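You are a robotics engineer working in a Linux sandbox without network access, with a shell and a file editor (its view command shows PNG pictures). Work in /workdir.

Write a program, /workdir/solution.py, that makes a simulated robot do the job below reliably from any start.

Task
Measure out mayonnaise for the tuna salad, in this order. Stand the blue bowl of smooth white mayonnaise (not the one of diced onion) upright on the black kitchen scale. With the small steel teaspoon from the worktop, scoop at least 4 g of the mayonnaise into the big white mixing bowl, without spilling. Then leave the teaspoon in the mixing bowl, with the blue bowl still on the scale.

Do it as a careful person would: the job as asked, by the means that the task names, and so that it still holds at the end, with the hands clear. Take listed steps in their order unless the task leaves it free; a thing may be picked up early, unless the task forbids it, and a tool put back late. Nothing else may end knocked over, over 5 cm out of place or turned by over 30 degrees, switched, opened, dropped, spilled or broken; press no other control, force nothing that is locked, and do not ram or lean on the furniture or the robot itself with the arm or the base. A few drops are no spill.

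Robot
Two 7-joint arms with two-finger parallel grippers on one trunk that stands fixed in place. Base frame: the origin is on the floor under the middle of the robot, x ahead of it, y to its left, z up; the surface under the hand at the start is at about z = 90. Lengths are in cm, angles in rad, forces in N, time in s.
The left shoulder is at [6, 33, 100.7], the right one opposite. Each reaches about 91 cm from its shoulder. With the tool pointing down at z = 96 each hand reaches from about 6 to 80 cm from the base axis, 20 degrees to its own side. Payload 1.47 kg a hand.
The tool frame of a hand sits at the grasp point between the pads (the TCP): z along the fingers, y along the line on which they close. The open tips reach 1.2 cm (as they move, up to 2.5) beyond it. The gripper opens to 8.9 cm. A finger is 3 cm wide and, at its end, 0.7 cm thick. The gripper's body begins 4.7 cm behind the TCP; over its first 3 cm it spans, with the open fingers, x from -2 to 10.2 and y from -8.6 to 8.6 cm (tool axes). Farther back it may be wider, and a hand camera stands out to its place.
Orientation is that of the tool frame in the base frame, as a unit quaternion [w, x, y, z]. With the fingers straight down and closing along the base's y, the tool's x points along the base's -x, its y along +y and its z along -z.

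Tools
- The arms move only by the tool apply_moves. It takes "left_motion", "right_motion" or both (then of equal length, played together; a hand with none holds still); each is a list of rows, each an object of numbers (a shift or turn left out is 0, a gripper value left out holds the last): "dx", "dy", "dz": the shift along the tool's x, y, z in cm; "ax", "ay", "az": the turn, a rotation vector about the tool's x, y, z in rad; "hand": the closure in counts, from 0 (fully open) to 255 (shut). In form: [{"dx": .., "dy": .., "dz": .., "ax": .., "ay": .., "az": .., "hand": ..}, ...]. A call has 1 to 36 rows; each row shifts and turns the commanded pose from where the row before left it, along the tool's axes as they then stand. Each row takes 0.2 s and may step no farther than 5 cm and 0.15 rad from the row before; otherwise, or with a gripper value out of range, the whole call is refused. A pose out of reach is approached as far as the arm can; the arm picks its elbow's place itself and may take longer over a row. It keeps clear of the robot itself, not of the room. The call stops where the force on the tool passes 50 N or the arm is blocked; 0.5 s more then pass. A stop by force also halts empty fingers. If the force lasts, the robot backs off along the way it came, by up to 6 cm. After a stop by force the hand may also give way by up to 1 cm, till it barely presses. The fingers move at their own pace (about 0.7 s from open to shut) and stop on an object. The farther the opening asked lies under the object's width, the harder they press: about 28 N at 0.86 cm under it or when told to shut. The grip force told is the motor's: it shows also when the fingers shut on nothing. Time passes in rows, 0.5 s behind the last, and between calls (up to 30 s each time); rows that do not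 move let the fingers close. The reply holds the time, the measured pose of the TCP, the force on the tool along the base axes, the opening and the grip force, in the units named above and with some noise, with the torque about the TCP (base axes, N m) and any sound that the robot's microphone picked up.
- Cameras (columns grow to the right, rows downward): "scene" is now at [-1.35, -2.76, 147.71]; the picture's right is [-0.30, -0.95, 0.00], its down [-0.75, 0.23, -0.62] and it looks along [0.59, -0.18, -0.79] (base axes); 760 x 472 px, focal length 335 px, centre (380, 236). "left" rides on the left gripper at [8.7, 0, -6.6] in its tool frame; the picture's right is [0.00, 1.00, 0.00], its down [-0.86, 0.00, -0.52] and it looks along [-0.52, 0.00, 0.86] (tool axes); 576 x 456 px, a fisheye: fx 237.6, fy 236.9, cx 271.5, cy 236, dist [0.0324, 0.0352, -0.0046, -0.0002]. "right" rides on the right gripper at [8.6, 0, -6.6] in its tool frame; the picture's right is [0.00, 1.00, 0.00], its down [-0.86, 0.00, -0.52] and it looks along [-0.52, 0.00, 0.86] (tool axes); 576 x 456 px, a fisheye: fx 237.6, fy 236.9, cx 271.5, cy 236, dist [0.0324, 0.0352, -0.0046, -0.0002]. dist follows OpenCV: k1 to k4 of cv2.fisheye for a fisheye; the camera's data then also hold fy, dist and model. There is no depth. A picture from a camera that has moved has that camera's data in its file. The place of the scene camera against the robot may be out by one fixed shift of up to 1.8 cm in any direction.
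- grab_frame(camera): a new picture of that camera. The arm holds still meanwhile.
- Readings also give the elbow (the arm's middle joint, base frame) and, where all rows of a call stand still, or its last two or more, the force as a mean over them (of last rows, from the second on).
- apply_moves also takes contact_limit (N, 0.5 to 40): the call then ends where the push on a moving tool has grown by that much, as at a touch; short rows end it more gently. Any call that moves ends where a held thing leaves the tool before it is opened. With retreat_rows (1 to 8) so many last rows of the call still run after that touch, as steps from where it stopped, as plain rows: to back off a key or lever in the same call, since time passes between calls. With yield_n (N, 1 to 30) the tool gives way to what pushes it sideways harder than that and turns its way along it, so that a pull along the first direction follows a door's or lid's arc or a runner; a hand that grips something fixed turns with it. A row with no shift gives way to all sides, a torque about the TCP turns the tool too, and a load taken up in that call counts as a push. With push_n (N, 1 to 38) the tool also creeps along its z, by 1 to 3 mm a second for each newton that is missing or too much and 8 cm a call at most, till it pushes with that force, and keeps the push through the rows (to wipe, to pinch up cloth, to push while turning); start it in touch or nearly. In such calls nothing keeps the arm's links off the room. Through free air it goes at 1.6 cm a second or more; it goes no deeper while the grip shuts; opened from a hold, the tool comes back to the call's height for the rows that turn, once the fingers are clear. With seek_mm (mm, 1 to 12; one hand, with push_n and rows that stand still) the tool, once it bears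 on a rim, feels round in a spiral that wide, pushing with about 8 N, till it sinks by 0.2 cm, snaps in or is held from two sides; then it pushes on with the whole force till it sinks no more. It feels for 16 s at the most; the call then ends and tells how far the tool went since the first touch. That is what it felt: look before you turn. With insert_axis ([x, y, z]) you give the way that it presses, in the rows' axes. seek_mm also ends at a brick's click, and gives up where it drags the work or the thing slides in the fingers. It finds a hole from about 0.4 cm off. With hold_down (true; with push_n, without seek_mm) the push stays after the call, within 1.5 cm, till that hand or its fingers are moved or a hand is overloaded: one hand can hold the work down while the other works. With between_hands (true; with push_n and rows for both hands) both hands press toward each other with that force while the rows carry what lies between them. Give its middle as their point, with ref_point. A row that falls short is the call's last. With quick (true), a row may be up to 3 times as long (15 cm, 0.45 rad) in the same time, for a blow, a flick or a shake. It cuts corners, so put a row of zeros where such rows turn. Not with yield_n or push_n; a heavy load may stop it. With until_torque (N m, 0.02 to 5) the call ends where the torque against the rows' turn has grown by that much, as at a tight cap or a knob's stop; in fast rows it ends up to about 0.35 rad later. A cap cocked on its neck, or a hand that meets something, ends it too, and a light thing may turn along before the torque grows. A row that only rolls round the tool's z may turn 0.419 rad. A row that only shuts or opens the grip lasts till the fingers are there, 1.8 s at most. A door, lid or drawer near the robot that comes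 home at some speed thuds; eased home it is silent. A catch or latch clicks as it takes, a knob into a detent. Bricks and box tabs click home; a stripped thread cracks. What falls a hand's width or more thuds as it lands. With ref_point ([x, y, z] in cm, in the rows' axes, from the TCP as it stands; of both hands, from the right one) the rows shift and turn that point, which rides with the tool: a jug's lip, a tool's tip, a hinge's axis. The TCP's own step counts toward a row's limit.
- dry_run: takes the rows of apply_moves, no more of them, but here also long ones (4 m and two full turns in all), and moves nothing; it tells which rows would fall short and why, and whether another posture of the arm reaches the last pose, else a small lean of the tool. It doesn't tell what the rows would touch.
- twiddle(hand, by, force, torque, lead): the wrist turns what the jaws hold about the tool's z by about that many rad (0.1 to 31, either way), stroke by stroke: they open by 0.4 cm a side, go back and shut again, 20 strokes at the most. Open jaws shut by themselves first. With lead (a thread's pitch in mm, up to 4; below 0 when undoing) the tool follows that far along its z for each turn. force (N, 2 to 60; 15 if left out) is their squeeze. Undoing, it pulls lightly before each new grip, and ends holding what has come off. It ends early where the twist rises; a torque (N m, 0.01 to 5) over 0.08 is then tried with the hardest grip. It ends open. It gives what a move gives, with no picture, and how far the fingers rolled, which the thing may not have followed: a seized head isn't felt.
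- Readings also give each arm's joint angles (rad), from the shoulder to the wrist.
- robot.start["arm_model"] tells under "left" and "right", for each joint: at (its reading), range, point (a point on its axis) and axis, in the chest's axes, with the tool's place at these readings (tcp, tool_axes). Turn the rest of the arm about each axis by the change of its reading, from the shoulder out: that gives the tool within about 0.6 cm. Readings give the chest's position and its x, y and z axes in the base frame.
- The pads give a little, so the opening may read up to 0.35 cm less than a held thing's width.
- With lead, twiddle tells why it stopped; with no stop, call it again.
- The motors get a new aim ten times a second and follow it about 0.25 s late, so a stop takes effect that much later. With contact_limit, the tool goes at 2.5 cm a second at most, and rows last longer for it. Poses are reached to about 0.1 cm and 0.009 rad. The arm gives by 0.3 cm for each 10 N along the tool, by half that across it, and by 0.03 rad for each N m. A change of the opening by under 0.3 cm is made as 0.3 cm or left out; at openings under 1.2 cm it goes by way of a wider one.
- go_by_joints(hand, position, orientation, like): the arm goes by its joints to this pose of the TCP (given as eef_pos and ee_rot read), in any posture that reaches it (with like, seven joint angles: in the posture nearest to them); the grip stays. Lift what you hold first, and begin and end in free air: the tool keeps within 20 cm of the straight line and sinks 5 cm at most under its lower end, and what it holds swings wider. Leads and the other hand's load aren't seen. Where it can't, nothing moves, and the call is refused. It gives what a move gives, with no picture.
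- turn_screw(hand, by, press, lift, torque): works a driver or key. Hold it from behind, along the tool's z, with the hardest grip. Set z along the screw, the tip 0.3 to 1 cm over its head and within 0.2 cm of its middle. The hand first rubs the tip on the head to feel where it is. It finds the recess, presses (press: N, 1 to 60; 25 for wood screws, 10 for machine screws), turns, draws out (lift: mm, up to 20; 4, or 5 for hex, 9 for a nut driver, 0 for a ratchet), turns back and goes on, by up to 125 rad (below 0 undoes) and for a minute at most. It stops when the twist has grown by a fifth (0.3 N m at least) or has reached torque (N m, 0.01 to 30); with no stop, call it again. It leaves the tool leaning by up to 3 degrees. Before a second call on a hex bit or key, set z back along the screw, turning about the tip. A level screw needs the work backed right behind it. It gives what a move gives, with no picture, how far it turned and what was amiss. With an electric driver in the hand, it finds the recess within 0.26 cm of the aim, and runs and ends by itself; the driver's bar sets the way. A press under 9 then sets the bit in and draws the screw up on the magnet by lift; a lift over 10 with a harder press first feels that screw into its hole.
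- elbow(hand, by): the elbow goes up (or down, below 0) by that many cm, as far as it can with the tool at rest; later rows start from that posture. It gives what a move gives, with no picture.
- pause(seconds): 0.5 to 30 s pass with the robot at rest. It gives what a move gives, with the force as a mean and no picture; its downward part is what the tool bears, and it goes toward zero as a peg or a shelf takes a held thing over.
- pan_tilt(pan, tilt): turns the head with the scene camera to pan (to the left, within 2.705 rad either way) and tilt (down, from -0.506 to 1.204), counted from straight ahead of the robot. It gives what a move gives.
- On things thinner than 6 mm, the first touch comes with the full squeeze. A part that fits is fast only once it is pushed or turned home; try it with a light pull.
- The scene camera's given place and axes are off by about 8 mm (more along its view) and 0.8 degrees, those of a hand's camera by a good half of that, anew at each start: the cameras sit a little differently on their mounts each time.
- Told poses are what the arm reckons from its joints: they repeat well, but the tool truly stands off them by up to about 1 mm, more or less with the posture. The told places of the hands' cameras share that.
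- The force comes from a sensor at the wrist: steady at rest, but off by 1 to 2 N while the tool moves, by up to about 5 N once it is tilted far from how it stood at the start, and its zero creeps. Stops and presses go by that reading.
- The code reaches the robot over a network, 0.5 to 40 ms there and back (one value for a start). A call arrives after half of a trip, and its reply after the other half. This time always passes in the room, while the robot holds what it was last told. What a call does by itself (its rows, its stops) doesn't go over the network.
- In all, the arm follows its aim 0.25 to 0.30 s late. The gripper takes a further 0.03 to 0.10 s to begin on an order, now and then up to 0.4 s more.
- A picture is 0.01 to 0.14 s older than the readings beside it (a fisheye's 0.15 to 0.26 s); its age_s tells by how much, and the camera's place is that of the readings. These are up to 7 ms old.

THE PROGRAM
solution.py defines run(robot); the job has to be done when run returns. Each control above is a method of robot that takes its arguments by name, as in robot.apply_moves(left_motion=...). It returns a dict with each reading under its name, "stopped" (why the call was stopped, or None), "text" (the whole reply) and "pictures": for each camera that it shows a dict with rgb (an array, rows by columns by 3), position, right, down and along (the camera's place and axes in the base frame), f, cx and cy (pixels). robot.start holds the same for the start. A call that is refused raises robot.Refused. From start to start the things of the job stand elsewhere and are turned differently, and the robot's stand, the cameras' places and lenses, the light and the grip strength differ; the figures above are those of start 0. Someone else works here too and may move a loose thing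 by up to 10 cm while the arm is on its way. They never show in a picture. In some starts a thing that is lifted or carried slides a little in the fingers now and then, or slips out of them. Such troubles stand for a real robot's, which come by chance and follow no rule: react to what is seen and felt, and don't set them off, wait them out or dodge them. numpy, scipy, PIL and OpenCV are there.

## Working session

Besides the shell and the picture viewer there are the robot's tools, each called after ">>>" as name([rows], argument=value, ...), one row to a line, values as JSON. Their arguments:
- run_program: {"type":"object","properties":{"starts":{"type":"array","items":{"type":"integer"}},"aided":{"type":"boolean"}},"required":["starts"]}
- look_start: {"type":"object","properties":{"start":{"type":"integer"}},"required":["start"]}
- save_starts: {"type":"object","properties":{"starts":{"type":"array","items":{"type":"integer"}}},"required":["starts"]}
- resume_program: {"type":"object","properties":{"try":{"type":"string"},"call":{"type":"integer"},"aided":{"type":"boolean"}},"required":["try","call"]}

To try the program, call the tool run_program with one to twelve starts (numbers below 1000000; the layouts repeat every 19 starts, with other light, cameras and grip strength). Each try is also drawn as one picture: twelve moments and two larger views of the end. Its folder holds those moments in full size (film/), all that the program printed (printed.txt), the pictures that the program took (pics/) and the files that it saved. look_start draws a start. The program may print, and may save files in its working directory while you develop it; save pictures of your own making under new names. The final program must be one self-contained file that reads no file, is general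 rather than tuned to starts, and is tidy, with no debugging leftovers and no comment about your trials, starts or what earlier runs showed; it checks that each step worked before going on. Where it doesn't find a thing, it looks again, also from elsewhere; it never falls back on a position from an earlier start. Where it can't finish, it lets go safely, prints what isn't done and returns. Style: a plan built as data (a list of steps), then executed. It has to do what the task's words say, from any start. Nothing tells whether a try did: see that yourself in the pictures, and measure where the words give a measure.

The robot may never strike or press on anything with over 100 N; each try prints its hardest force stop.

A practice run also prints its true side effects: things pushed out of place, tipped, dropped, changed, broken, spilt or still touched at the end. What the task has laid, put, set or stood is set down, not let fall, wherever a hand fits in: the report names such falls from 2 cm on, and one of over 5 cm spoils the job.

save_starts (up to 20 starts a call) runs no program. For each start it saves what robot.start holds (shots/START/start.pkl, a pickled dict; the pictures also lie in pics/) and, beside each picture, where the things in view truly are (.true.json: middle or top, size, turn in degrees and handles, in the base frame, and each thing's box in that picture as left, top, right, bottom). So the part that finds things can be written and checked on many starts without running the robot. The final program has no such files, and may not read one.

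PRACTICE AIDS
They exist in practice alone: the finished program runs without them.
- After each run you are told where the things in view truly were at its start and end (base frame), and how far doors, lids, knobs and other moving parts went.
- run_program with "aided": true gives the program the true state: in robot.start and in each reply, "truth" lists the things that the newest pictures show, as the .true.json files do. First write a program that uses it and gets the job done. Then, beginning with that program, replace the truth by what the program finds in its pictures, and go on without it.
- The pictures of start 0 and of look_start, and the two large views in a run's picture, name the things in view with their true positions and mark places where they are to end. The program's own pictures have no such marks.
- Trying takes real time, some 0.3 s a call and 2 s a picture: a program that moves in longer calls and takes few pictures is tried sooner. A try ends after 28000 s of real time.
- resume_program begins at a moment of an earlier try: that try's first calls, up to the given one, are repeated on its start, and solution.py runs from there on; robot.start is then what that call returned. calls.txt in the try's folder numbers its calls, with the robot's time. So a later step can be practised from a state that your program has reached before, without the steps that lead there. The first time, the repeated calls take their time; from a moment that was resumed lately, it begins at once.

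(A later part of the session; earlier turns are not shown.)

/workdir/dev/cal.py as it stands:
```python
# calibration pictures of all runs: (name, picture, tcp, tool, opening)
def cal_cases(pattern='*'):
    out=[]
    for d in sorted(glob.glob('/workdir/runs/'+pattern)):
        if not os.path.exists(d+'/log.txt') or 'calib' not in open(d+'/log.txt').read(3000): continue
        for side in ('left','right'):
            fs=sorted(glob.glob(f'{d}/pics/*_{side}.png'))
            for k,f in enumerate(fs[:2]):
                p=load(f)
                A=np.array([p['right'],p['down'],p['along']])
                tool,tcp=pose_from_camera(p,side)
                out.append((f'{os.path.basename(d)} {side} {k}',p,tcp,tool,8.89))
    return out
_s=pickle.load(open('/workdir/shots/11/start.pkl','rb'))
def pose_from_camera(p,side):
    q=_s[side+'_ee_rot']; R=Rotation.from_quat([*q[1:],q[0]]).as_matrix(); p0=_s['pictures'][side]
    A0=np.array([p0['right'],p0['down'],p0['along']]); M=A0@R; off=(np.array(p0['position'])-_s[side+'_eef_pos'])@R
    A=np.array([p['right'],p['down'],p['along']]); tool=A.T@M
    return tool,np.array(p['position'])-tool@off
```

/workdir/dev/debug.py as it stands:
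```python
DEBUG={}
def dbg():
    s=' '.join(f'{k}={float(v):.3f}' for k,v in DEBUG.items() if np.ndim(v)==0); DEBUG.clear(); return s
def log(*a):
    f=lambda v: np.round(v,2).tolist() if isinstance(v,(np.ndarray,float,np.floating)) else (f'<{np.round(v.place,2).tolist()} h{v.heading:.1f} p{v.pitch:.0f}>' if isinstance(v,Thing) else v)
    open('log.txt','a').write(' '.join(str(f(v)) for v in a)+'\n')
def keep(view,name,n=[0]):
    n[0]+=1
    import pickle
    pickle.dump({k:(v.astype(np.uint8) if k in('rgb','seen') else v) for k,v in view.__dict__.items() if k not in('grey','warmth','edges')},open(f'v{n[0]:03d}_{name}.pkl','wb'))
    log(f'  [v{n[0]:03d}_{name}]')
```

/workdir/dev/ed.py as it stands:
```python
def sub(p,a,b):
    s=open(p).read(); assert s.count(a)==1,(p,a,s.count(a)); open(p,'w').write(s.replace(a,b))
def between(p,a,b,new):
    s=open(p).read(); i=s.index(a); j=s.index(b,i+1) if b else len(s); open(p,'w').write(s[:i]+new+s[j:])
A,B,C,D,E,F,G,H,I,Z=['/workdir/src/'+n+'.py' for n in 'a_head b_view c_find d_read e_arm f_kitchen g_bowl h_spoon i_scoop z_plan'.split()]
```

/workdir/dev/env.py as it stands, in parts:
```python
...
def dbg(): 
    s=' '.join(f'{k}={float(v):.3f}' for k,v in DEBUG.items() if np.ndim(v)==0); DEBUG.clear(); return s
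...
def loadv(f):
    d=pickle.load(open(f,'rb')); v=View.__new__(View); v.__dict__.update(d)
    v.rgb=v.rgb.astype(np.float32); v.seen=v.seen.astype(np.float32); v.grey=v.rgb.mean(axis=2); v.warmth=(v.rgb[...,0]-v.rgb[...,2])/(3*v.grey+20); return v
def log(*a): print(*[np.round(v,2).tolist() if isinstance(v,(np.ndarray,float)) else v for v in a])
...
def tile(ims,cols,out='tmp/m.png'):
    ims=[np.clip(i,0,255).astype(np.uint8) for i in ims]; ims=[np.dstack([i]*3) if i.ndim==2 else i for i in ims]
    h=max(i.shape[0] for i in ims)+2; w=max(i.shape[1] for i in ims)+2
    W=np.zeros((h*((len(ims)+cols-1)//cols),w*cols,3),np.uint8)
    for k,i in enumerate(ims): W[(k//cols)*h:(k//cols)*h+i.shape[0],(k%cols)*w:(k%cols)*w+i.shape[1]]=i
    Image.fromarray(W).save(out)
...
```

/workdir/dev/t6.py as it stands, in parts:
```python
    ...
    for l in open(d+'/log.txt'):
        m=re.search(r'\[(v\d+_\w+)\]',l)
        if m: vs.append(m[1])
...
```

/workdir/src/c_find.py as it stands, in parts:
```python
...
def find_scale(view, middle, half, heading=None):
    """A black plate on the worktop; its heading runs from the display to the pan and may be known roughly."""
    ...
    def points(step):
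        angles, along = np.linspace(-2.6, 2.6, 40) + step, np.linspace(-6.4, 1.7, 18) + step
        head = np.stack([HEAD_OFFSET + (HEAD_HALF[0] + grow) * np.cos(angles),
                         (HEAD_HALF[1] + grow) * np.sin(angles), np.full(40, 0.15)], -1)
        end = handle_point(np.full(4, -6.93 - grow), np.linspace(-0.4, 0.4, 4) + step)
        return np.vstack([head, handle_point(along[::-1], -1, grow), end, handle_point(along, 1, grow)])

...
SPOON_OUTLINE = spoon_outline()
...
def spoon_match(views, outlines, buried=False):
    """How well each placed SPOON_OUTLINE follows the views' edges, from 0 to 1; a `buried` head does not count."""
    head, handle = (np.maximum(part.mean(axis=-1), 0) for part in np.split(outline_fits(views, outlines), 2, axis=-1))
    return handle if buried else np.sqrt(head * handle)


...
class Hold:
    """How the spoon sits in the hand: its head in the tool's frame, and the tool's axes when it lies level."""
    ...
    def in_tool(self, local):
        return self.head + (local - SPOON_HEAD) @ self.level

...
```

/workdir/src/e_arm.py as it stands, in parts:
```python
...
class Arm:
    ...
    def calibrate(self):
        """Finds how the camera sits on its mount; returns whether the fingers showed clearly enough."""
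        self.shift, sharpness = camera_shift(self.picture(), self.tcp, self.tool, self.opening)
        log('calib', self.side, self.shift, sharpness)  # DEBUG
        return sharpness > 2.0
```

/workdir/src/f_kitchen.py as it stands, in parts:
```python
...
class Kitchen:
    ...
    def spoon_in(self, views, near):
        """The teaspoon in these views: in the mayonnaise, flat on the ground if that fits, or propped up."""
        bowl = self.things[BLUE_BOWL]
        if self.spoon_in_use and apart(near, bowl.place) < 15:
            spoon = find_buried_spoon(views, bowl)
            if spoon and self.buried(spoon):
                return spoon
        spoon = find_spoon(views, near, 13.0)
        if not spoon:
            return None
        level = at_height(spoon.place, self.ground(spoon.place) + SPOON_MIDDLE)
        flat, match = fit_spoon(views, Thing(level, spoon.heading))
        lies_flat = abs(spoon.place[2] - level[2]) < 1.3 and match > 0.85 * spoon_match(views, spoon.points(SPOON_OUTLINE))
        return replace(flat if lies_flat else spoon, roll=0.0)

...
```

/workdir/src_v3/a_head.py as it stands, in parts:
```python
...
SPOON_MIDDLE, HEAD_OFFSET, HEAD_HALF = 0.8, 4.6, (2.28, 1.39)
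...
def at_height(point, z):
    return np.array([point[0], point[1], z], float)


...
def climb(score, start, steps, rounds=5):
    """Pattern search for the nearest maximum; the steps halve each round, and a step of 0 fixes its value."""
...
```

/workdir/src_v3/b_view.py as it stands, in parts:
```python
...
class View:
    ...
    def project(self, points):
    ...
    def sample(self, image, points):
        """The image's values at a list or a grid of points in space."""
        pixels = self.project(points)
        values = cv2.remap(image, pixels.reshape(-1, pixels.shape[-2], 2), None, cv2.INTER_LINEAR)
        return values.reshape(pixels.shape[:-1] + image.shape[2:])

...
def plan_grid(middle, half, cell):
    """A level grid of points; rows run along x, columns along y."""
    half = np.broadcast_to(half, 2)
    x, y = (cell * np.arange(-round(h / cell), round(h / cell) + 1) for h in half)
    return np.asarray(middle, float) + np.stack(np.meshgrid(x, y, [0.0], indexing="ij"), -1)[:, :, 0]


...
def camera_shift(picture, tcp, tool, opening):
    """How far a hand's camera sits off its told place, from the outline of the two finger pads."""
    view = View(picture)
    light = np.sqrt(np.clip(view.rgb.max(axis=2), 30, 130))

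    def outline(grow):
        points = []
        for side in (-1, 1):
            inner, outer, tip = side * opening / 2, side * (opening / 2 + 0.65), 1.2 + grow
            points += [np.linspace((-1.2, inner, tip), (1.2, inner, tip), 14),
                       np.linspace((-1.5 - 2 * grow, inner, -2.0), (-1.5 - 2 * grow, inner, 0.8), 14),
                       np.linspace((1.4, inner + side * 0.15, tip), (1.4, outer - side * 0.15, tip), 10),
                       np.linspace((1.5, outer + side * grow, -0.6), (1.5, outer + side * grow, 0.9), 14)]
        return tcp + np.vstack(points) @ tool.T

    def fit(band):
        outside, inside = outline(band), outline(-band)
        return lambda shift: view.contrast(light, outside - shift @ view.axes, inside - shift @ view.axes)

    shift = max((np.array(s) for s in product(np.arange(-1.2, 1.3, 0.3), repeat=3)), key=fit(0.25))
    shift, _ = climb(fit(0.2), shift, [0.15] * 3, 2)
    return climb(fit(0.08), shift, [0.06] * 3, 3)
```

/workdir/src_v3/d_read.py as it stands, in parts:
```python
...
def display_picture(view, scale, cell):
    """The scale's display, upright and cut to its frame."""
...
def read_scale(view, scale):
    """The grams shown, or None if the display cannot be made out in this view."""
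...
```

View /workdir/tmp/m.png

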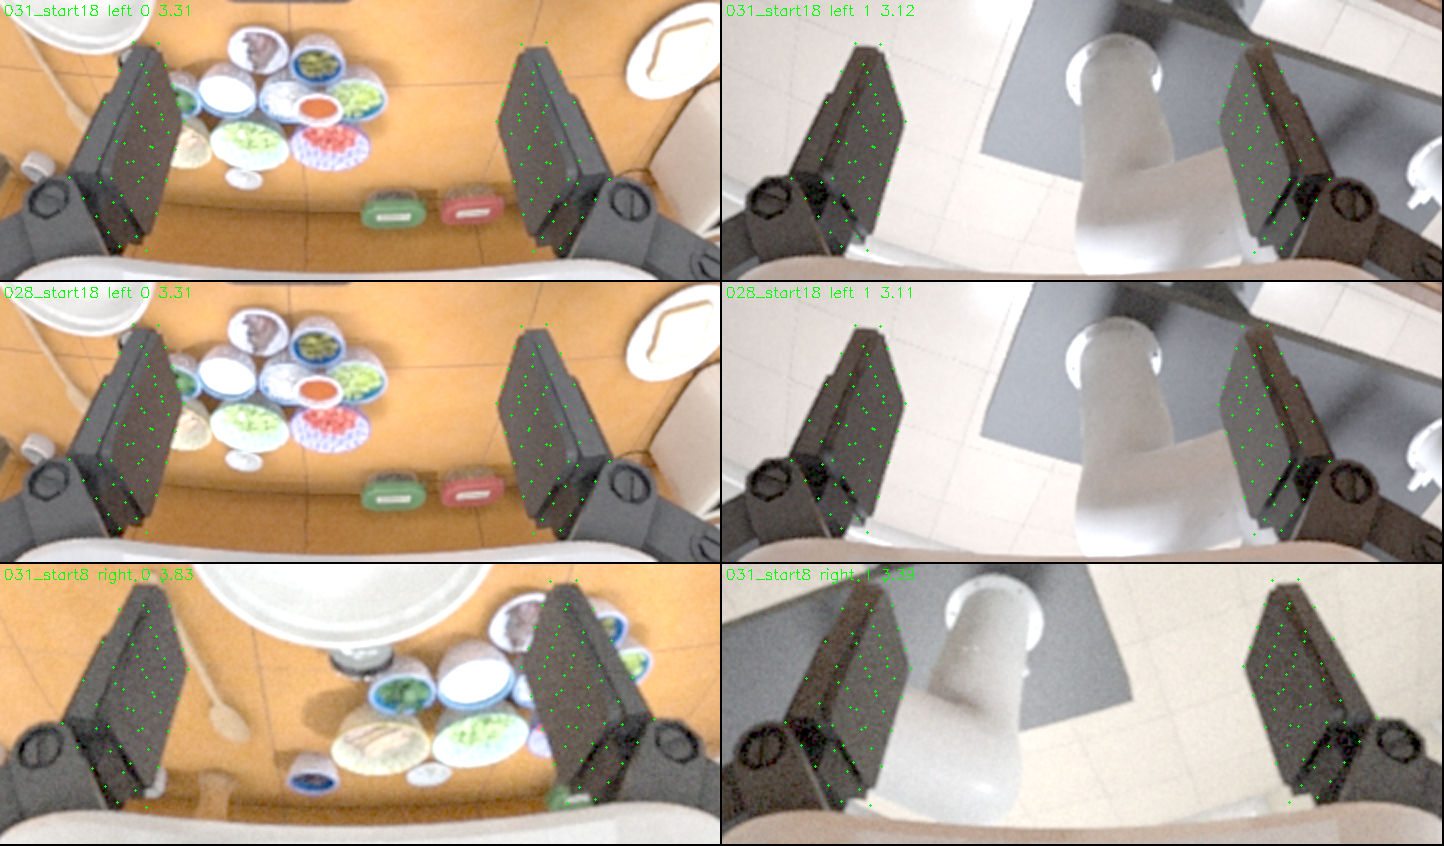

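```bash
cd /workdir && cat > tmp/e.py <<'E'
exec(open('dev/ed.py').read())
sub(B,'''    shift = max((np.array(s) for s in product(np.arange(-1.2, 1.3, 0.3), repeat=3)), key=fit(0.25))
    shift, _ = climb(fit(0.2), shift, [0.15] * 3, 2)
    return climb(fit(0.08), shift, [0.06] * 3, 3)
''','''    coarse, fine = fit(0.22), fit(0.08)
    seeds = sorted(np.array(list(product(np.linspace(-1.5, 1.5, 13), repeat=3))), key=coarse)[-12:]
    return max((climb(fine, climb(coarse, seed, [0.12] * 3, 2)[0], [0.06] * 3, 3) for seed in seeds), key=lambda found: found[1])
''')
E
cp src/b_view.py tmp/b_old.py; python3 tmp/e.py
cat > dev/t9.py <<'E'
exec(open('/workdir/dev/env.py').read()); exec(open('/workdir/dev/cal.py').read())
from multiprocessing import Pool
cases=cal_cases('031*')+cal_cases('028*')+cal_cases('011*')+cal_cases('018_start7')
def one(c):
    cv2.setNumThreads(1)
    name,p,tcp,tool,o=c; rng=np.random.default_rng(1); R=[]; t=time.process_time()
    A=np.array([p['right'],p['down'],p['along']])
    for k in range(5):
        d=rng.uniform(-.2,.2,3); sh,v=camera_shift(p,tcp+d@A,tool,o); R.append([*(sh-d),v])
    R=np.array(R)
    return f'{name} {np.round(np.median(R,0),2).tolist()} ptp {np.round(np.ptp(R,axis=0),2).tolist()} {(time.process_time()-t)/5:.1f}s', np.ptp(R,axis=0).max(), np.median(R,0)
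res=Pool(2).map(one,cases)
for i,(s,m,med) in enumerate(res):
    if m>0.1 or med[3]<3.0 or np.abs(med-res[i^1][2])[:3].max()>.12: print(s)
print(len(res),res[0][0])
E
time python3 dev/t9.py
```

```text
011_start5 left 1 [-0.24, 0.08, -0.02, 2.8] ptp [0.01, 0.01, 0.01, 0.01] 0.4s
018_start7 left 1 [-0.02, 0.17, -0.28, 2.92] ptp [0.01, 0.0, 0.02, 0.01] 0.3s
92 031_start15 left 0 [0.01, 0.34, 0.81, 3.87] ptp [0.0, 0.01, 0.01, 0.0] 0.3s
real	1m21.431s
user	2m34.366s
sys	0m0.254s
```

```bash
cd /workdir && cat > tmp/e.py <<'E'
exec(open('dev/ed.py').read())
sub(E,"return sharpness > 2.0","return sharpness > 2.5")
sub(F,'''        lies_flat = abs(spoon.place[2] - level[2]) < 1.3 and match > 0.85 * spoon_match(views, spoon.points(SPOON_OUTLINE))
''','''        raised = spoon.place[2] - level[2]
        lies_flat = raised < 0.1 or (raised < 1.3 and match > 0.85 * spoon_match(views, spoon.points(SPOON_OUTLINE)))
''')
E
python3 tmp/e.py; cat src/d_read.py src/g_bowl.py; grep -B3 '^weight' runs/031_start15/log.txt | grep -E '^weight|\[v'; cat dev/sum.sh; for r in runs/031_* runs/028_*; do echo $r $(grep 'find spoon' $r/log.txt | tail -2 | grep -o 'like=.*rank=.' | tr '\n' ' '); done
```

```text
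# ---------------------------------------------------------------------------- reading the scale

DIGIT_PITCH, DIGIT_CELL = 1.11, 0.155
# The display's digits 0 to 9: ink from 0 to 9 in ten rows of seven cells.
DIGITS = (
    "0145310 2798951 4952682 6820593 6820494 6820494 6930593 4952782 1798951 0144310",
    "0134200 1589510 3658510 1138510 0038510 0038510 0038500 1148511 3789874 2333332",
    "0245410 2788861 4741693 1101683 0014861 0158620 1585100 4872111 6988874 2334331",
    "0245310 3888961 5731682 1101682 0158840 0146861 1211594 6731694 4888972 0244420",
    "0002430 0017961 0158961 0375761 1652761 5722761 7867985 4545874 0002761 0001320",
    "2444430 4987661 5841110 5854410 5988972 3432694 1100495 5732694 4888861 1244410",
    "0135420 1688871 3852452 5833310 6977862 6952594 5830495 4852584 1688862 0134310",
    "3555552 5777993 1112772 0005830 0038610 0169300 0287100 0496000 0494000 0132000",
    "1245410 3787871 5941693 5841682 2787850 4865772 7820495 6830595 4876872 1355420",
    "0134310 2788851 5942682 6820594 5941694 3787894 1233584 3532682 3888851 0245310",
)


def standardised(values):
    values = values - values.mean(axis=-1, keepdims=True)
    return values / (np.linalg.norm(values, axis=-1, keepdims=True) + 1e-9)


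def display_picture(view, scale, cell):
    """The scale's display, upright and cut to its frame."""
    light = np.log(view.rgb[..., 1] + 10)

    def frame(pose, local):
        return Thing(at_height(pose, scale.place[2]), pose[2]).points(local * pose[3])

    def fit(band):
        inner, outer = (rectangle(*np.add(DISPLAY_HALF, side * band)) for side in (-1, 1))
        return lambda pose: view.contrast(light, frame(pose, inner), frame(pose, outer))

    rough = max((np.r_[place[:2], scale.heading, 1.0] for place in
                 scale.points(plan_grid((DISPLAY_OFFSET, 0, 0), 1.2, 0.2)).reshape(-1, 3)), key=fit(0.2))
    best, _ = climb(fit(0.09), rough, [0.1, 0.1, 1.5, 0.02], 3)
    return view.sample(view.grey, frame(best, plan_grid(np.zeros(3), DISPLAY_HALF, cell)))[::-1, ::-1]


def digit_ink(picture, cell, middle):
    """Ten rows of seven cells round `middle`, given as cm (down, right) from the display's middle."""
    rows, columns = np.meshgrid(np.arange(10) - 4.5, np.arange(7) - 3.0, indexing="ij")
    where = [(offset + steps * DIGIT_CELL) / cell + (size - 1) / 2
             for offset, steps, size in zip(middle, (rows, columns), picture.shape)]
    return -ndimage.map_coordinates(picture, where, order=1, mode="nearest").ravel()


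def read_scale(view, scale):
    """The grams shown, or None if the display cannot be made out in this view."""
    cell = 0.04
    picture = cv2.GaussianBlur(display_picture(view, scale, cell), (0, 0), 1.2)
    patterns = standardised(np.array([[int(ink) for ink in digit.replace(" ", "")] for digit in DIGITS], float))
    for count in (3, 2):
        matches = []
        for index in range(count):
            right = (index - (count - 1) / 2) * DIGIT_PITCH - 0.89
            inks = [digit_ink(picture, cell, (-0.2 + down, right + aside))
                    for down, aside in product((-0.06, 0, 0.06), repeat=2)]
            matches.append((standardised(np.array(inks)) @ patterns.T).max(axis=0))
        ranked = np.sort(matches, axis=1)
        DEBUG.update({f'best{count}': ranked[:, -1].min(), f'gap{count}': (ranked[:, -1] - ranked[:, -2]).min()})  # DEBUG
        if ranked[:, -1].min() > 0.85 and (ranked[:, -1] - ranked[:, -2]).min() > 0.05:
            return int("".join(str(digit) for digit in np.argmax(matches, axis=1)))
    return None


# ---------------------------------------------------------------------------- the blue bowl

BOWL_LEAN = 30.0
BOWL_LIFT = SCALE_HEIGHT + 0.7


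def way_out(heading):
    """The hand's shift for each cm of height, as it comes to the bowl and leaves with it."""
    return UP - 0.27 * towards(heading)


def bowl_grasp(bowl, heading):
    tool = aim(heading, BOWL_LEAN)
    return bowl.place + 0.25 * tool[:, 2], tool


def best_bowl_heading(arm, bowl, others):
    """The heading at which both fingers go down beside the bowl with most room from its neighbours."""
    def crowding(heading):
        tcp, tool = bowl_grasp(bowl, heading)
        swept = tcp + hand_points(FULL_OPENING) @ tool.T + np.arange(0, 4, 0.25)[:, None, None] * way_out(heading)
        return (sum(max(0.0, 0.6 - clearance(swept, other).min()) ** 2 for other in others)
                + 1e-5 * wrap(heading - arm.outward(bowl.place)) ** 2)

    for heading in sorted(arm.outward(bowl.place) + np.arange(-90, 91, 2), key=crowding):
        tcp, tool = bowl_grasp(bowl, heading)
        if arm.reaches(tcp, tool) and arm.reaches(tcp + 4.5 * way_out(heading), tool):
            log('heading', heading, crowding(heading))  # DEBUG
            return heading
    raise Trouble("the blue bowl is out of reach")


def carrying_way(bowl, grasp, start, goal, others):
    """Shifts of the held bowl from `start` to `goal`: low, and over bare worktop where there is a way."""
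    tcp, tool = grasp
    body = np.vstack([bowl.place + ellipse(radius, radius, 16) - depth * UP
                      for radius, depth in ((2.3, MAYO_HEIGHT), (3.2, 3.5), (3.8, 2.2), (MAYO_RADIUS, 0.5))])
    carried = np.vstack([body, tcp + hand_points(8.3) @ tool.T])

    def laid_out(corner):
        shifts = np.vstack([np.linspace(start, corner, 9), np.linspace(corner, goal, 13)[1:]])
        points = carried + shifts[:, None]
        overhang = np.zeros(len(shifts))
        rise = np.zeros(len(shifts))
        for other in others:
            within = apart(points, other.place) < other.radius + (0.8 if other.radius > 8 else -0.1)
            rise = np.maximum(rise, np.where(within, other.place[2] + 0.5 - points[..., 2], 0).max(axis=1))
            overhang += np.clip(other.radius + 3.5 - apart(bowl.place + shifts, other.place), 0, 3.5)
        shifts[:, 2] += ndimage.maximum_filter1d(rise, 3)
        lengths = apart(shifts[1:], shifts[:-1])
        return (lengths * (1 + 1.5 * overhang[1:] + 3 * rise[1:])).sum(), shifts

    corners = plan_grid((2 * start + goal) / 3, 12.0, 1.5).reshape(-1, 3)
    return min((laid_out(corner) for corner in corners), key=lambda way: way[0])[1]


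def bowl_still_there(kitchen, tolerance):
    before = kitchen.things[BLUE_BOWL]
    bowl = kitchen.spot(BLUE_BOWL, kitchen.bowl_arm.look(), before.place, 3.0)
    if not bowl or apart(bowl.place, before.place) > tolerance:
        raise Trouble("the blue bowl is no longer where it was")
    return bowl


def grip_bowl(kitchen):
    """Takes the blue bowl across its rim; returns the hand's heading and the dishes round it."""
    arm = kitchen.bowl_arm
    bowl, view = kitchen.locate(BLUE_BOWL)
    dishes = find_dishes([view, *arm.look_from_both_sides(bowl.place)], bowl.place, 14.0)
    mixing, _ = kitchen.locate(MIXING_BOWL, 32.0)
    others = [mixing] + [dish for dish in dishes if apart(dish.place, bowl.place) > MAYO_RADIUS
                         and apart(dish.place, mixing.place) > MIXING_RADIUS]
    for d in others: log('   dish', d.place - at_height(bowl.place, 90), d.radius, d.heading)  # DEBUG
    heading = best_bowl_heading(arm, bowl, others)
    tcp, tool = bowl_grasp(bowl, heading)
    arm.travel(tcp + 4.5 * way_out(heading), tool)
    tcp, tool = bowl_grasp(bowl_still_there(kitchen, 1.5), heading)
    try:
        if arm.feel((tcp + 3.5 * way_out(heading), tool), (tcp, tool), limit=4) and arm.tcp[2] > tcp[2] + 0.6:
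            raise Trouble("a finger met something beside the blue bowl")
        bowl_still_there(kitchen, 0.8)
        arm.take(BLUE_BOWL, (7.7, 8.7))
    except Trouble:
        arm.move((arm.tcp + 4.5 * way_out(heading), tool), speed=5.0)
        raise
    return heading, others


def carry_bowl_over_pan(kitchen, heading, others):
    arm = kitchen.bowl_arm
    bowl, tcp, tool = kitchen.things[BLUE_BOWL], arm.tcp, aim(heading, BOWL_LEAN)
    lift = max(0.7, WORKTOP + BOWL_LIFT + MAYO_HEIGHT - bowl.place[2])
    try:
        arm.move((tcp + lift * way_out(heading), tool), speed=3.0)
        for _ in range(3):
            goal = at_height(pan_middle(kitchen) - bowl.place, lift)
            if apart(arm.tcp - tcp, goal) < 1.5:
                break
            way = carrying_way(bowl, (tcp, tool), at_height(arm.tcp - tcp, lift), goal, others)
            log('way', way[::4].round(1))  # DEBUG
            arm.move(*[(tcp + shift, tool) for shift in way], speed=10.0)
            kitchen.spot_again(SCALE, arm.look())
    finally:
        kitchen.things[BLUE_BOWL] = Thing(bowl.place + arm.tcp - tcp, radius=MAYO_RADIUS)


def set_bowl_down(arm):
    arm.feel((at_height(arm.tcp, WORKTOP + MAYO_HEIGHT - 1.0), arm.tool), limit=3.5, speed=1.0)
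    arm.release(FULL_OPENING)
    arm.move((arm.tcp - 5 * arm.tool[:, 2] + UP, arm.tool), speed=6.0)


def pan_middle(kitchen):
    return kitchen.things[SCALE].points((PAN_OFFSET, 0, 0))


def bowl_seen_on_pan(kitchen, view):
    """Whether the view shows the blue rim, level and round its filling, over the middle of the pan; weighs it if so."""
    bowl = kitchen.spot(BLUE_BOWL, view, pan_middle(kitchen), 11.0)
    if not bowl or apart(bowl.place, pan_middle(kitchen)) > 3.0:
        return False
    kitchen.weigh(view)
    return True


def bowl_stands_on_scale(kitchen):
    kitchen.spoon_arm.park()
    return bowl_seen_on_pan(kitchen, kitchen.locate(SCALE)[1])


def stand_bowl_on_scale(kitchen):
    try:
        carry_bowl_over_pan(kitchen, *grip_bowl(kitchen))
    finally:
        if kitchen.bowl_arm.held:
            set_bowl_down(kitchen.bowl_arm)


weight 212 best3=0.967 gap3=0.299
weight 212 best3=0.969 gap3=0.248
weight None best3=0.590 gap3=0.117 best2=0.048 gap2=0.040
  [v023_left]
weight None best3=0.318 gap3=0.088 best2=0.196 gap2=0.011
  [v024_left]
weight 206 best3=0.943 gap3=0.132
weight 206 best3=0.939 gap3=0.166
weight None best3=0.539 gap3=0.038 best2=0.268 gap2=0.050
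weight 233 best3=0.971 gap3=0.219
weight 203 best3=0.971 gap3=0.167
weight None best3=0.688 gap3=0.089 best2=0.315 gap2=0.038
  [v042_left]
weight 208 best3=0.972 gap3=0.150
weight 208 best3=0.969 gap3=0.133
weight None best3=0.717 gap3=0.064 best2=0.292 gap2=0.009
  [v048_left]
weight 203 best3=0.968 gap3=0.178
weight None best3=-0.075 gap3=0.010 best2=0.290 gap2=0.016
#!/bin/bash
# one-paragraph digest per run dir
for d in /workdir/runs/$1_*; do python3 - $d <<'Q'
import sys,re
o=[]
for l in open(sys.argv[1]+'/log.txt'):
    if l.startswith('find spoon') and 'like=' not in l: o.append('BURIED'+l.split('=')[-1][1:4])
    elif l.startswith('find spoon'): m=re.search(r'like=(\S+) next=(\S+)',l); o.append(f"sp{'X' if 'None' in l else ''}{m[1][1:4]}/{m[2][1:4]}")
    elif l.startswith('refit'): m=re.search(r'(\S+) match=(\S+)',l); o.append(f"rf{m[2][1:4]}r{m[1].split('.')[0]}")
    elif l.startswith('weight'): o.append('w'+l.split()[1])
    elif l.startswith('dollop'): o.append('D'+l.split()[1])
    elif l.startswith('shake'): o.append('S'+l.split()[1][:-2])
    elif l.startswith('tipping 2.3 -21') or l.startswith('spot blue bowl None') and not o: pass
    elif l.startswith('tipping'): o.append('tip'+','.join(l.split()[1:]))
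    elif l.startswith('turn spoon'): o.append('TURN')
    elif l.startswith('   hold'): o.append('h'+l.split()[-1].split('.')[0])
    elif l.startswith('TROUBLE'): o.append('!'+l[8:].strip()[4:44]+'!')
    elif 'spot' in l and 'None' in l: o.append('no-'+l.split()[1])
    elif 'changed by' in l: o.append('touch')
print(sys.argv[1].split('/')[-1][4:],' '.join(o))
Q
done
runs/031_start15 like=0.490 next=0.073 rank=0
runs/031_start17 like=0.510 next=0.209 rank=0 like=0.401 next=0.232 rank=0
runs/031_start18 like=0.474 next=0.095 rank=1 like=0.432 next=0.113 rank=1
runs/031_start19 like=0.576 next=0.070 rank=0 like=0.316 next=0.052 rank=0
runs/031_start20 like=0.463 next=0.124 rank=0 like=0.357 next=0.082 rank=0
runs/031_start22 like=0.518 next=0.034 rank=0 like=0.454 next=0.109 rank=0
runs/031_start23 like=0.579 next=0.035 rank=0 like=0.377 next=0.130 rank=2
runs/031_start8 like=0.551 next=0.011 rank=0 like=0.366 next=0.219 rank=0
runs/028_start10 like=0.549 next=0.047 rank=0 like=0.345 next=0.107 rank=0
runs/028_start12 like=0.578 next=0.091 rank=0 like=0.460 next=0.137 rank=0
runs/028_start13 like=0.618 next=0.039 rank=0 like=0.390 next=0.089 rank=0
runs/028_start14 like=0.551 next=0.030 rank=0 like=0.396 next=0.138 rank=0
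runs/028_start15 like=0.609 next=0.020 rank=0 like=0.480 next=0.067 rank=0
runs/028_start16 like=0.536 next=0.091 rank=0 like=0.356 next=0.118 rank=0
runs/028_start18 like=0.496 next=0.110 rank=0 like=0.496 next=0.091 rank=0
runs/028_start9 like=0.121 next=0.090 rank=5 like=0.064 next=0.057 rank=1
```

```bash
cd /workdir; grep -n "raised\|sharpness >" src/*.py; grep -E '^weight|\[v|dollop|shake|TROUBLE' runs/031_start15/log.txt | cut -c1-22 | tr '\n' ' ' | sed 's/ best[^ ]*//g; s/  */ /g'
```

```text
src/e_arm.py:245:        return sharpness > 2.5
src/f_kitchen.py:128:        raised = spoon.place[2] - level[2]
src/f_kitchen.py:129:        lies_flat = raised < 0.1 or (raised < 1.3 and match > 0.85 * spoon_match(views, spoon.points(SPOON_OUTLINE)))
 [v001_right] [v002_right] [v003_right] [v004_right] [v005_right] [v006_right] [v007_right] [v008_right] [v009_right] weight 212 [v010_left] [v011_left] [v012_left] [v013_left] [v014_left] [v015_left] [v016_left] [v017_left] [v018_left] [v019_left] [v020_left] [v021_left] weight 212 [v022_left] weight None [v023_left] weight None [v024_left] weight 206 [v025_left] shake 6.0 [v026_left] dollop 6.5 [v027_left] weight 206 [v028_left] weight None [v029_right] dollop 5.72 TROUBLE the teaspoon s [v030_left] [v031_left] [v032_left] TROUBLE the teaspoon h [v033_right] weight 233 [v034_left] [v035_left] [v036_left] [v037_left] [v038_left] [v039_left] [v040_left] weight 203 [v041_left] weight None [v042_left] weight 208 [v043_left] [v044_left] shake 6.0 [v045_left] dollop 9.91 [v046_left] weight 208 [v047_left] weight None [v048_left] weight 203 [v049_left] shake 6.0 [v050_left] dollop 14.14 [v051_left] [v052_left] [v053_right] [v054_right] [v055_right] [v056_left] weight None 
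```

```bash
cd /workdir && cat > tmp/a.py <<'E'
exec(open('/workdir/dev/env.py').read())
ims=[]
for n in (21,24,27,33,40,42,46,48):
    v=loadv(glob.glob(f'runs/031_start15/v{n:03d}_*.pkl')[0])
    t=[o for o in v.truth if 'scale' in o['name']][0]
    if n==21: print(t)
    sc=find_scale(v,np.array(t['centre']),12.0); g=read_scale(v,sc); print(n,g,dbg())
    im=display_picture(v,sc,0.02); im=np.dstack([im/im.max()*255]*3).copy(); cv2.putText(im,f'{n}',(3,15),0,0.5,(255,0,0),1); ims.append(im)
for n in (26,29,45,50):
    v=loadv(glob.glob(f'runs/031_start15/v{n:03d}_*.pkl')[0])
    t=[o for o in v.truth if 'mixing' in o['name']][0]
    g=plan_grid(at_height(t['centre'],91.5),7.5,0.05); ims.append(v.sample(v.rgb,g)[::-1,::-1])
tile(ims,4)
E
python3 tmp/a.py
```

```text
{'name': 'kitchen scale pan', 'top': [40.8, 11.0, 91.8], 'size': [14.6, 14.0], 'yaw': -90.0}Traceback (most recent call last):
  File "/workdir/tmp/a.py", line 7, in <module>
    sc=find_scale(v,np.array(t['centre']),12.0); g=read_scale(v,sc); print(n,g,dbg())
                             ~^^^^^^^^^^
KeyError: 'centre'
```

View /workdir/tmp/m.png

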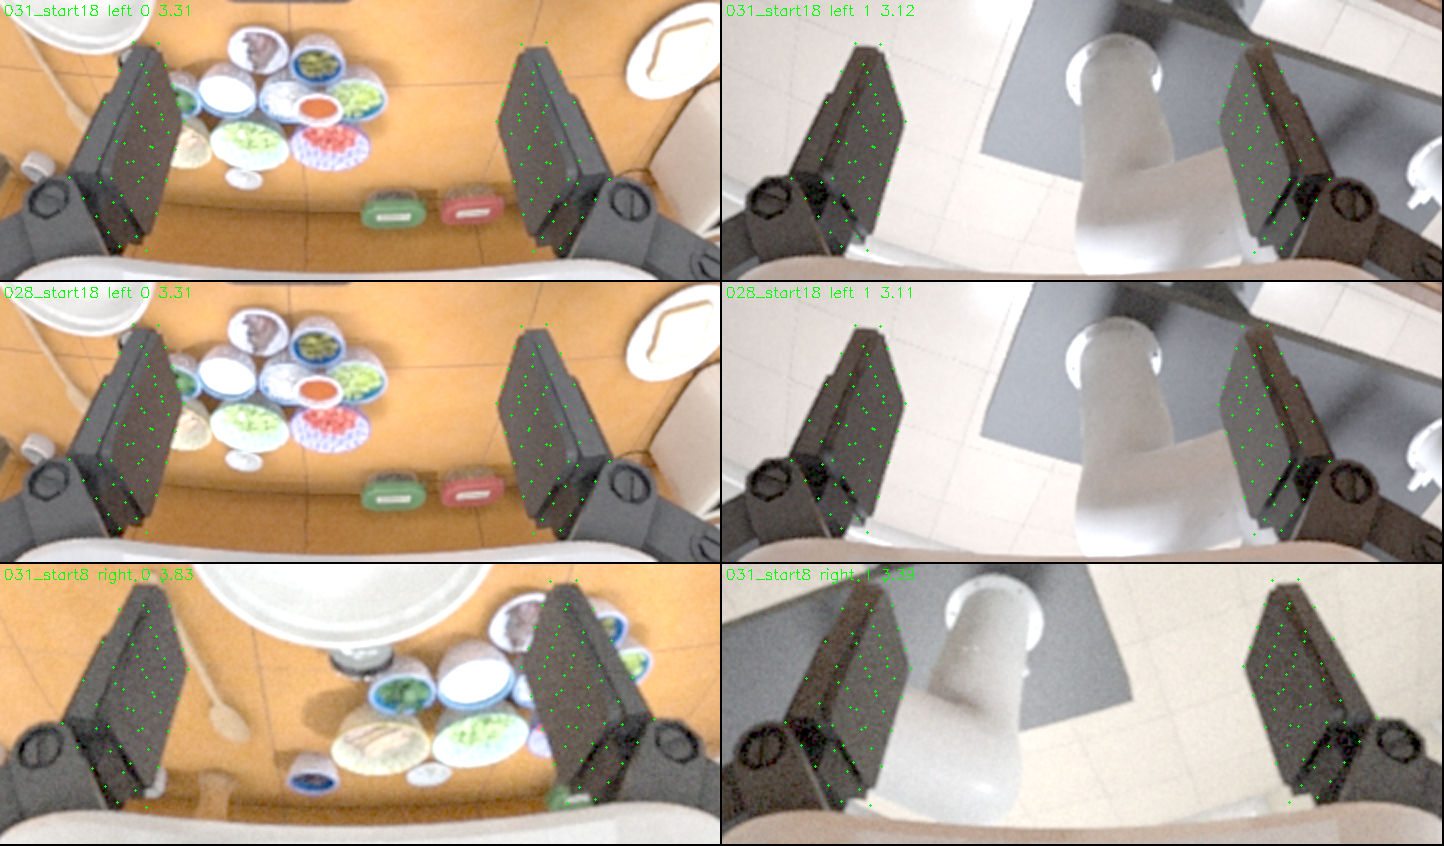

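```bash
cd /workdir && sed -i "s/t\['centre'\]/t.get('centre',t.get('top'))/g" tmp/a.py && python3 tmp/a.py
```

```text
{'name': 'kitchen scale pan', 'top': [40.8, 11.0, 91.8], 'size': [14.6, 14.0], 'yaw': -90.0}
21 212 score=0.435 edge=0.871 best3=0.969 gap3=0.248
24 206 score=0.401 edge=1.038 best3=0.943 gap3=0.132
27 206 score=0.444 edge=0.894 best3=0.945 gap3=0.163
33 233 score=0.559 edge=1.175 best3=0.965 gap3=0.222
40 203 score=0.476 edge=0.993 best3=0.974 gap3=0.171
42 208 score=0.544 edge=1.081 best3=0.972 gap3=0.150
46 208 score=0.505 edge=1.005 best3=0.969 gap3=0.133
48 203 score=0.552 edge=1.090 best3=0.968 gap3=0.178
```

View /workdir/tmp/m.png

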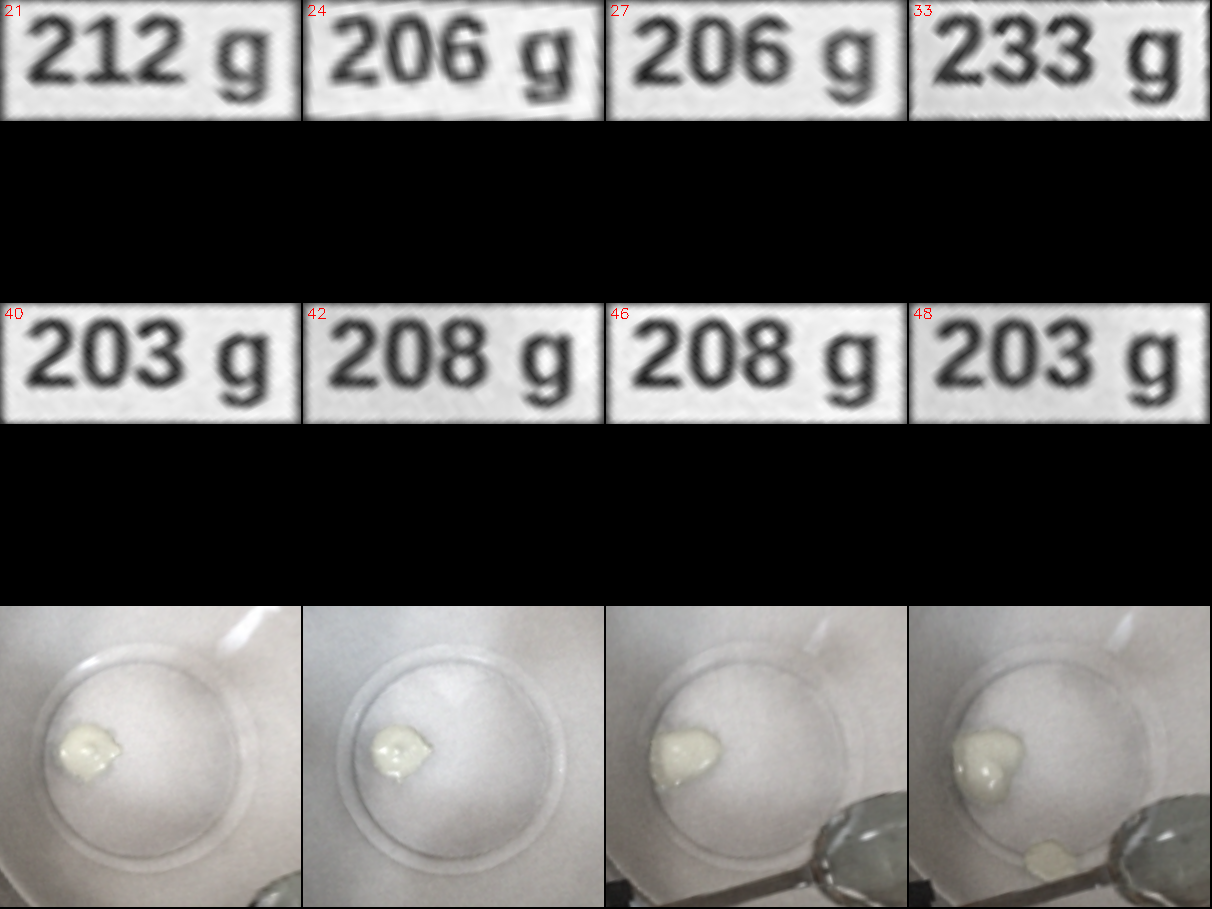

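```bash
cd /workdir; cat dev/build.sh; cat > tmp/a.py <<'E'
exec(open('/workdir/dev/env.py').read())
v=loadv('runs/031_start15/v029_right.pkl')
for o in v.truth:
    if 'mix' in o['name'] or 'mayo' in o['name']: print(o)
ims=[]
for n in (21,24,26,27,40,42,45,46,48,50):
    v=loadv(glob.glob(f'runs/031_start15/v{n:03d}_*.pkl')[0])
    c=v.project(v.tcp+v.tool@v.hold[0]); x0,y0=int(c[0])-35,int(c[1])-50
    im=cv2.resize(v.rgb[max(y0,0):y0+100,x0:x0+70]*1.3,None,fx=4,fy=4,interpolation=cv2.INTER_CUBIC).clip(0,255).astype(np.uint8); cv2.putText(im,f'{n}',(3,15),0,0.5,(0,255,0),1); ims.append(im)
tile(ims,5)
E
python3 tmp/a.py
```

```text
#!/bin/bash
cd /workdir
if [ "$1" = final ]; then cat src/*.py | grep -v '# DEBUG$' > solution.py
else (cat src/*.py; cat dev/debug.py; [ -n "$1" ] && cat "$1") > solution.py; fi
python3 -c "import ast;ast.parse(open('solution.py').read())"; wc -l solution.py
{'name': 'mayonnaise bowl', 'centre': [40.2, 11.1, 94.1], 'size': [8.3, 8.3, 4.7], 'yaw': -89.0, 'tilt': 0, 'foot_top_z': [91.8, 96.5]}
{'name': 'mixing bowl', 'centre': [41.0, -13.0, 95.0], 'size': [22.0, 21.7, 10.0], 'yaw': -90.0, 'tilt': 0, 'foot_top_z': [90.0, 100.0]}
```

View /workdir/tmp/m.png

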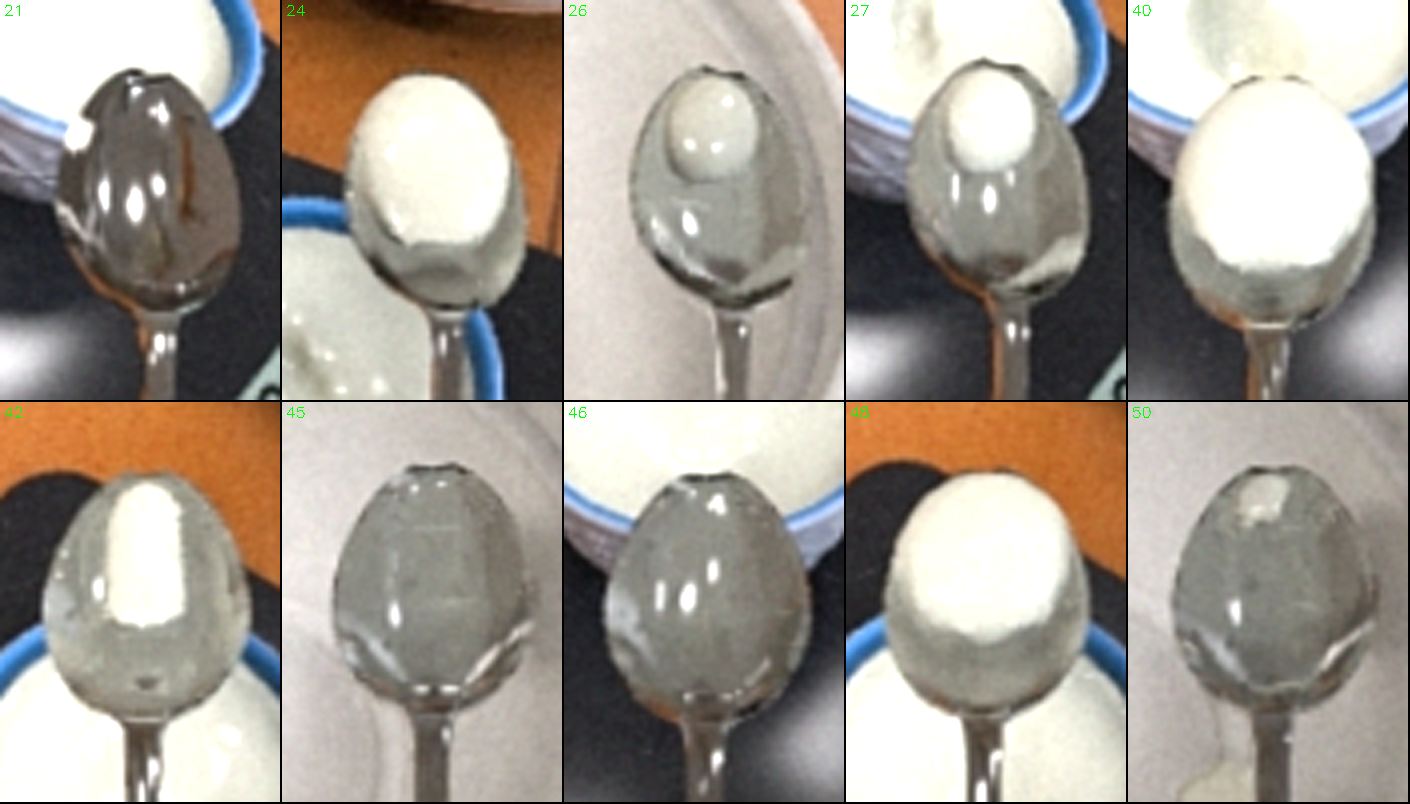

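```bash
cd /workdir && cat > dev/t10.py <<'E'
import re
exec(open('/workdir/dev/env.py').read())
def cases(pats):
    out=[]
    for d in sorted(sum([glob.glob('runs/'+p) for p in pats],[])):
        last=None; w=None
        for l in open(d+'/log.txt'):
            m=re.search(r'\[(v\d+_\w+)\]',l)
            if m: last=m[1]
            if l.startswith('weight') and 'None' not in l: w=int(l.split()[1])
            if l.startswith('dollop'):
                v=loadv(f'{d}/{last}.pkl')
                if v.hold: out.append((f'{d[6:8]}_{d[14:]} {212-(w or 212)}g {float(l.split()[1]):.0f}',v))
    return out
def head_plan(v,half=(3.2,2.2),cell=0.025):
    h=Hold(*v.hold); g=plan_grid((HEAD_OFFSET,0,0.15),half,cell)
    return v.sample(v.rgb,v.tcp+h.in_tool(g)@v.tool.T)[::-1,::-1]
if __name__=='__main__':
    ims=[]
    for name,v in cases(sys.argv[1:]):
        im=(head_plan(v)*1.25).clip(0,255).astype(np.uint8).copy(); cv2.putText(im,name,(3,15),0,0.5,(255,0,0),1); ims.append(im)
    tile(ims,9)
E
python3 dev/t10.py '018*' '028*' '029*' '030*' '031*'
```

```text
(no output)
```

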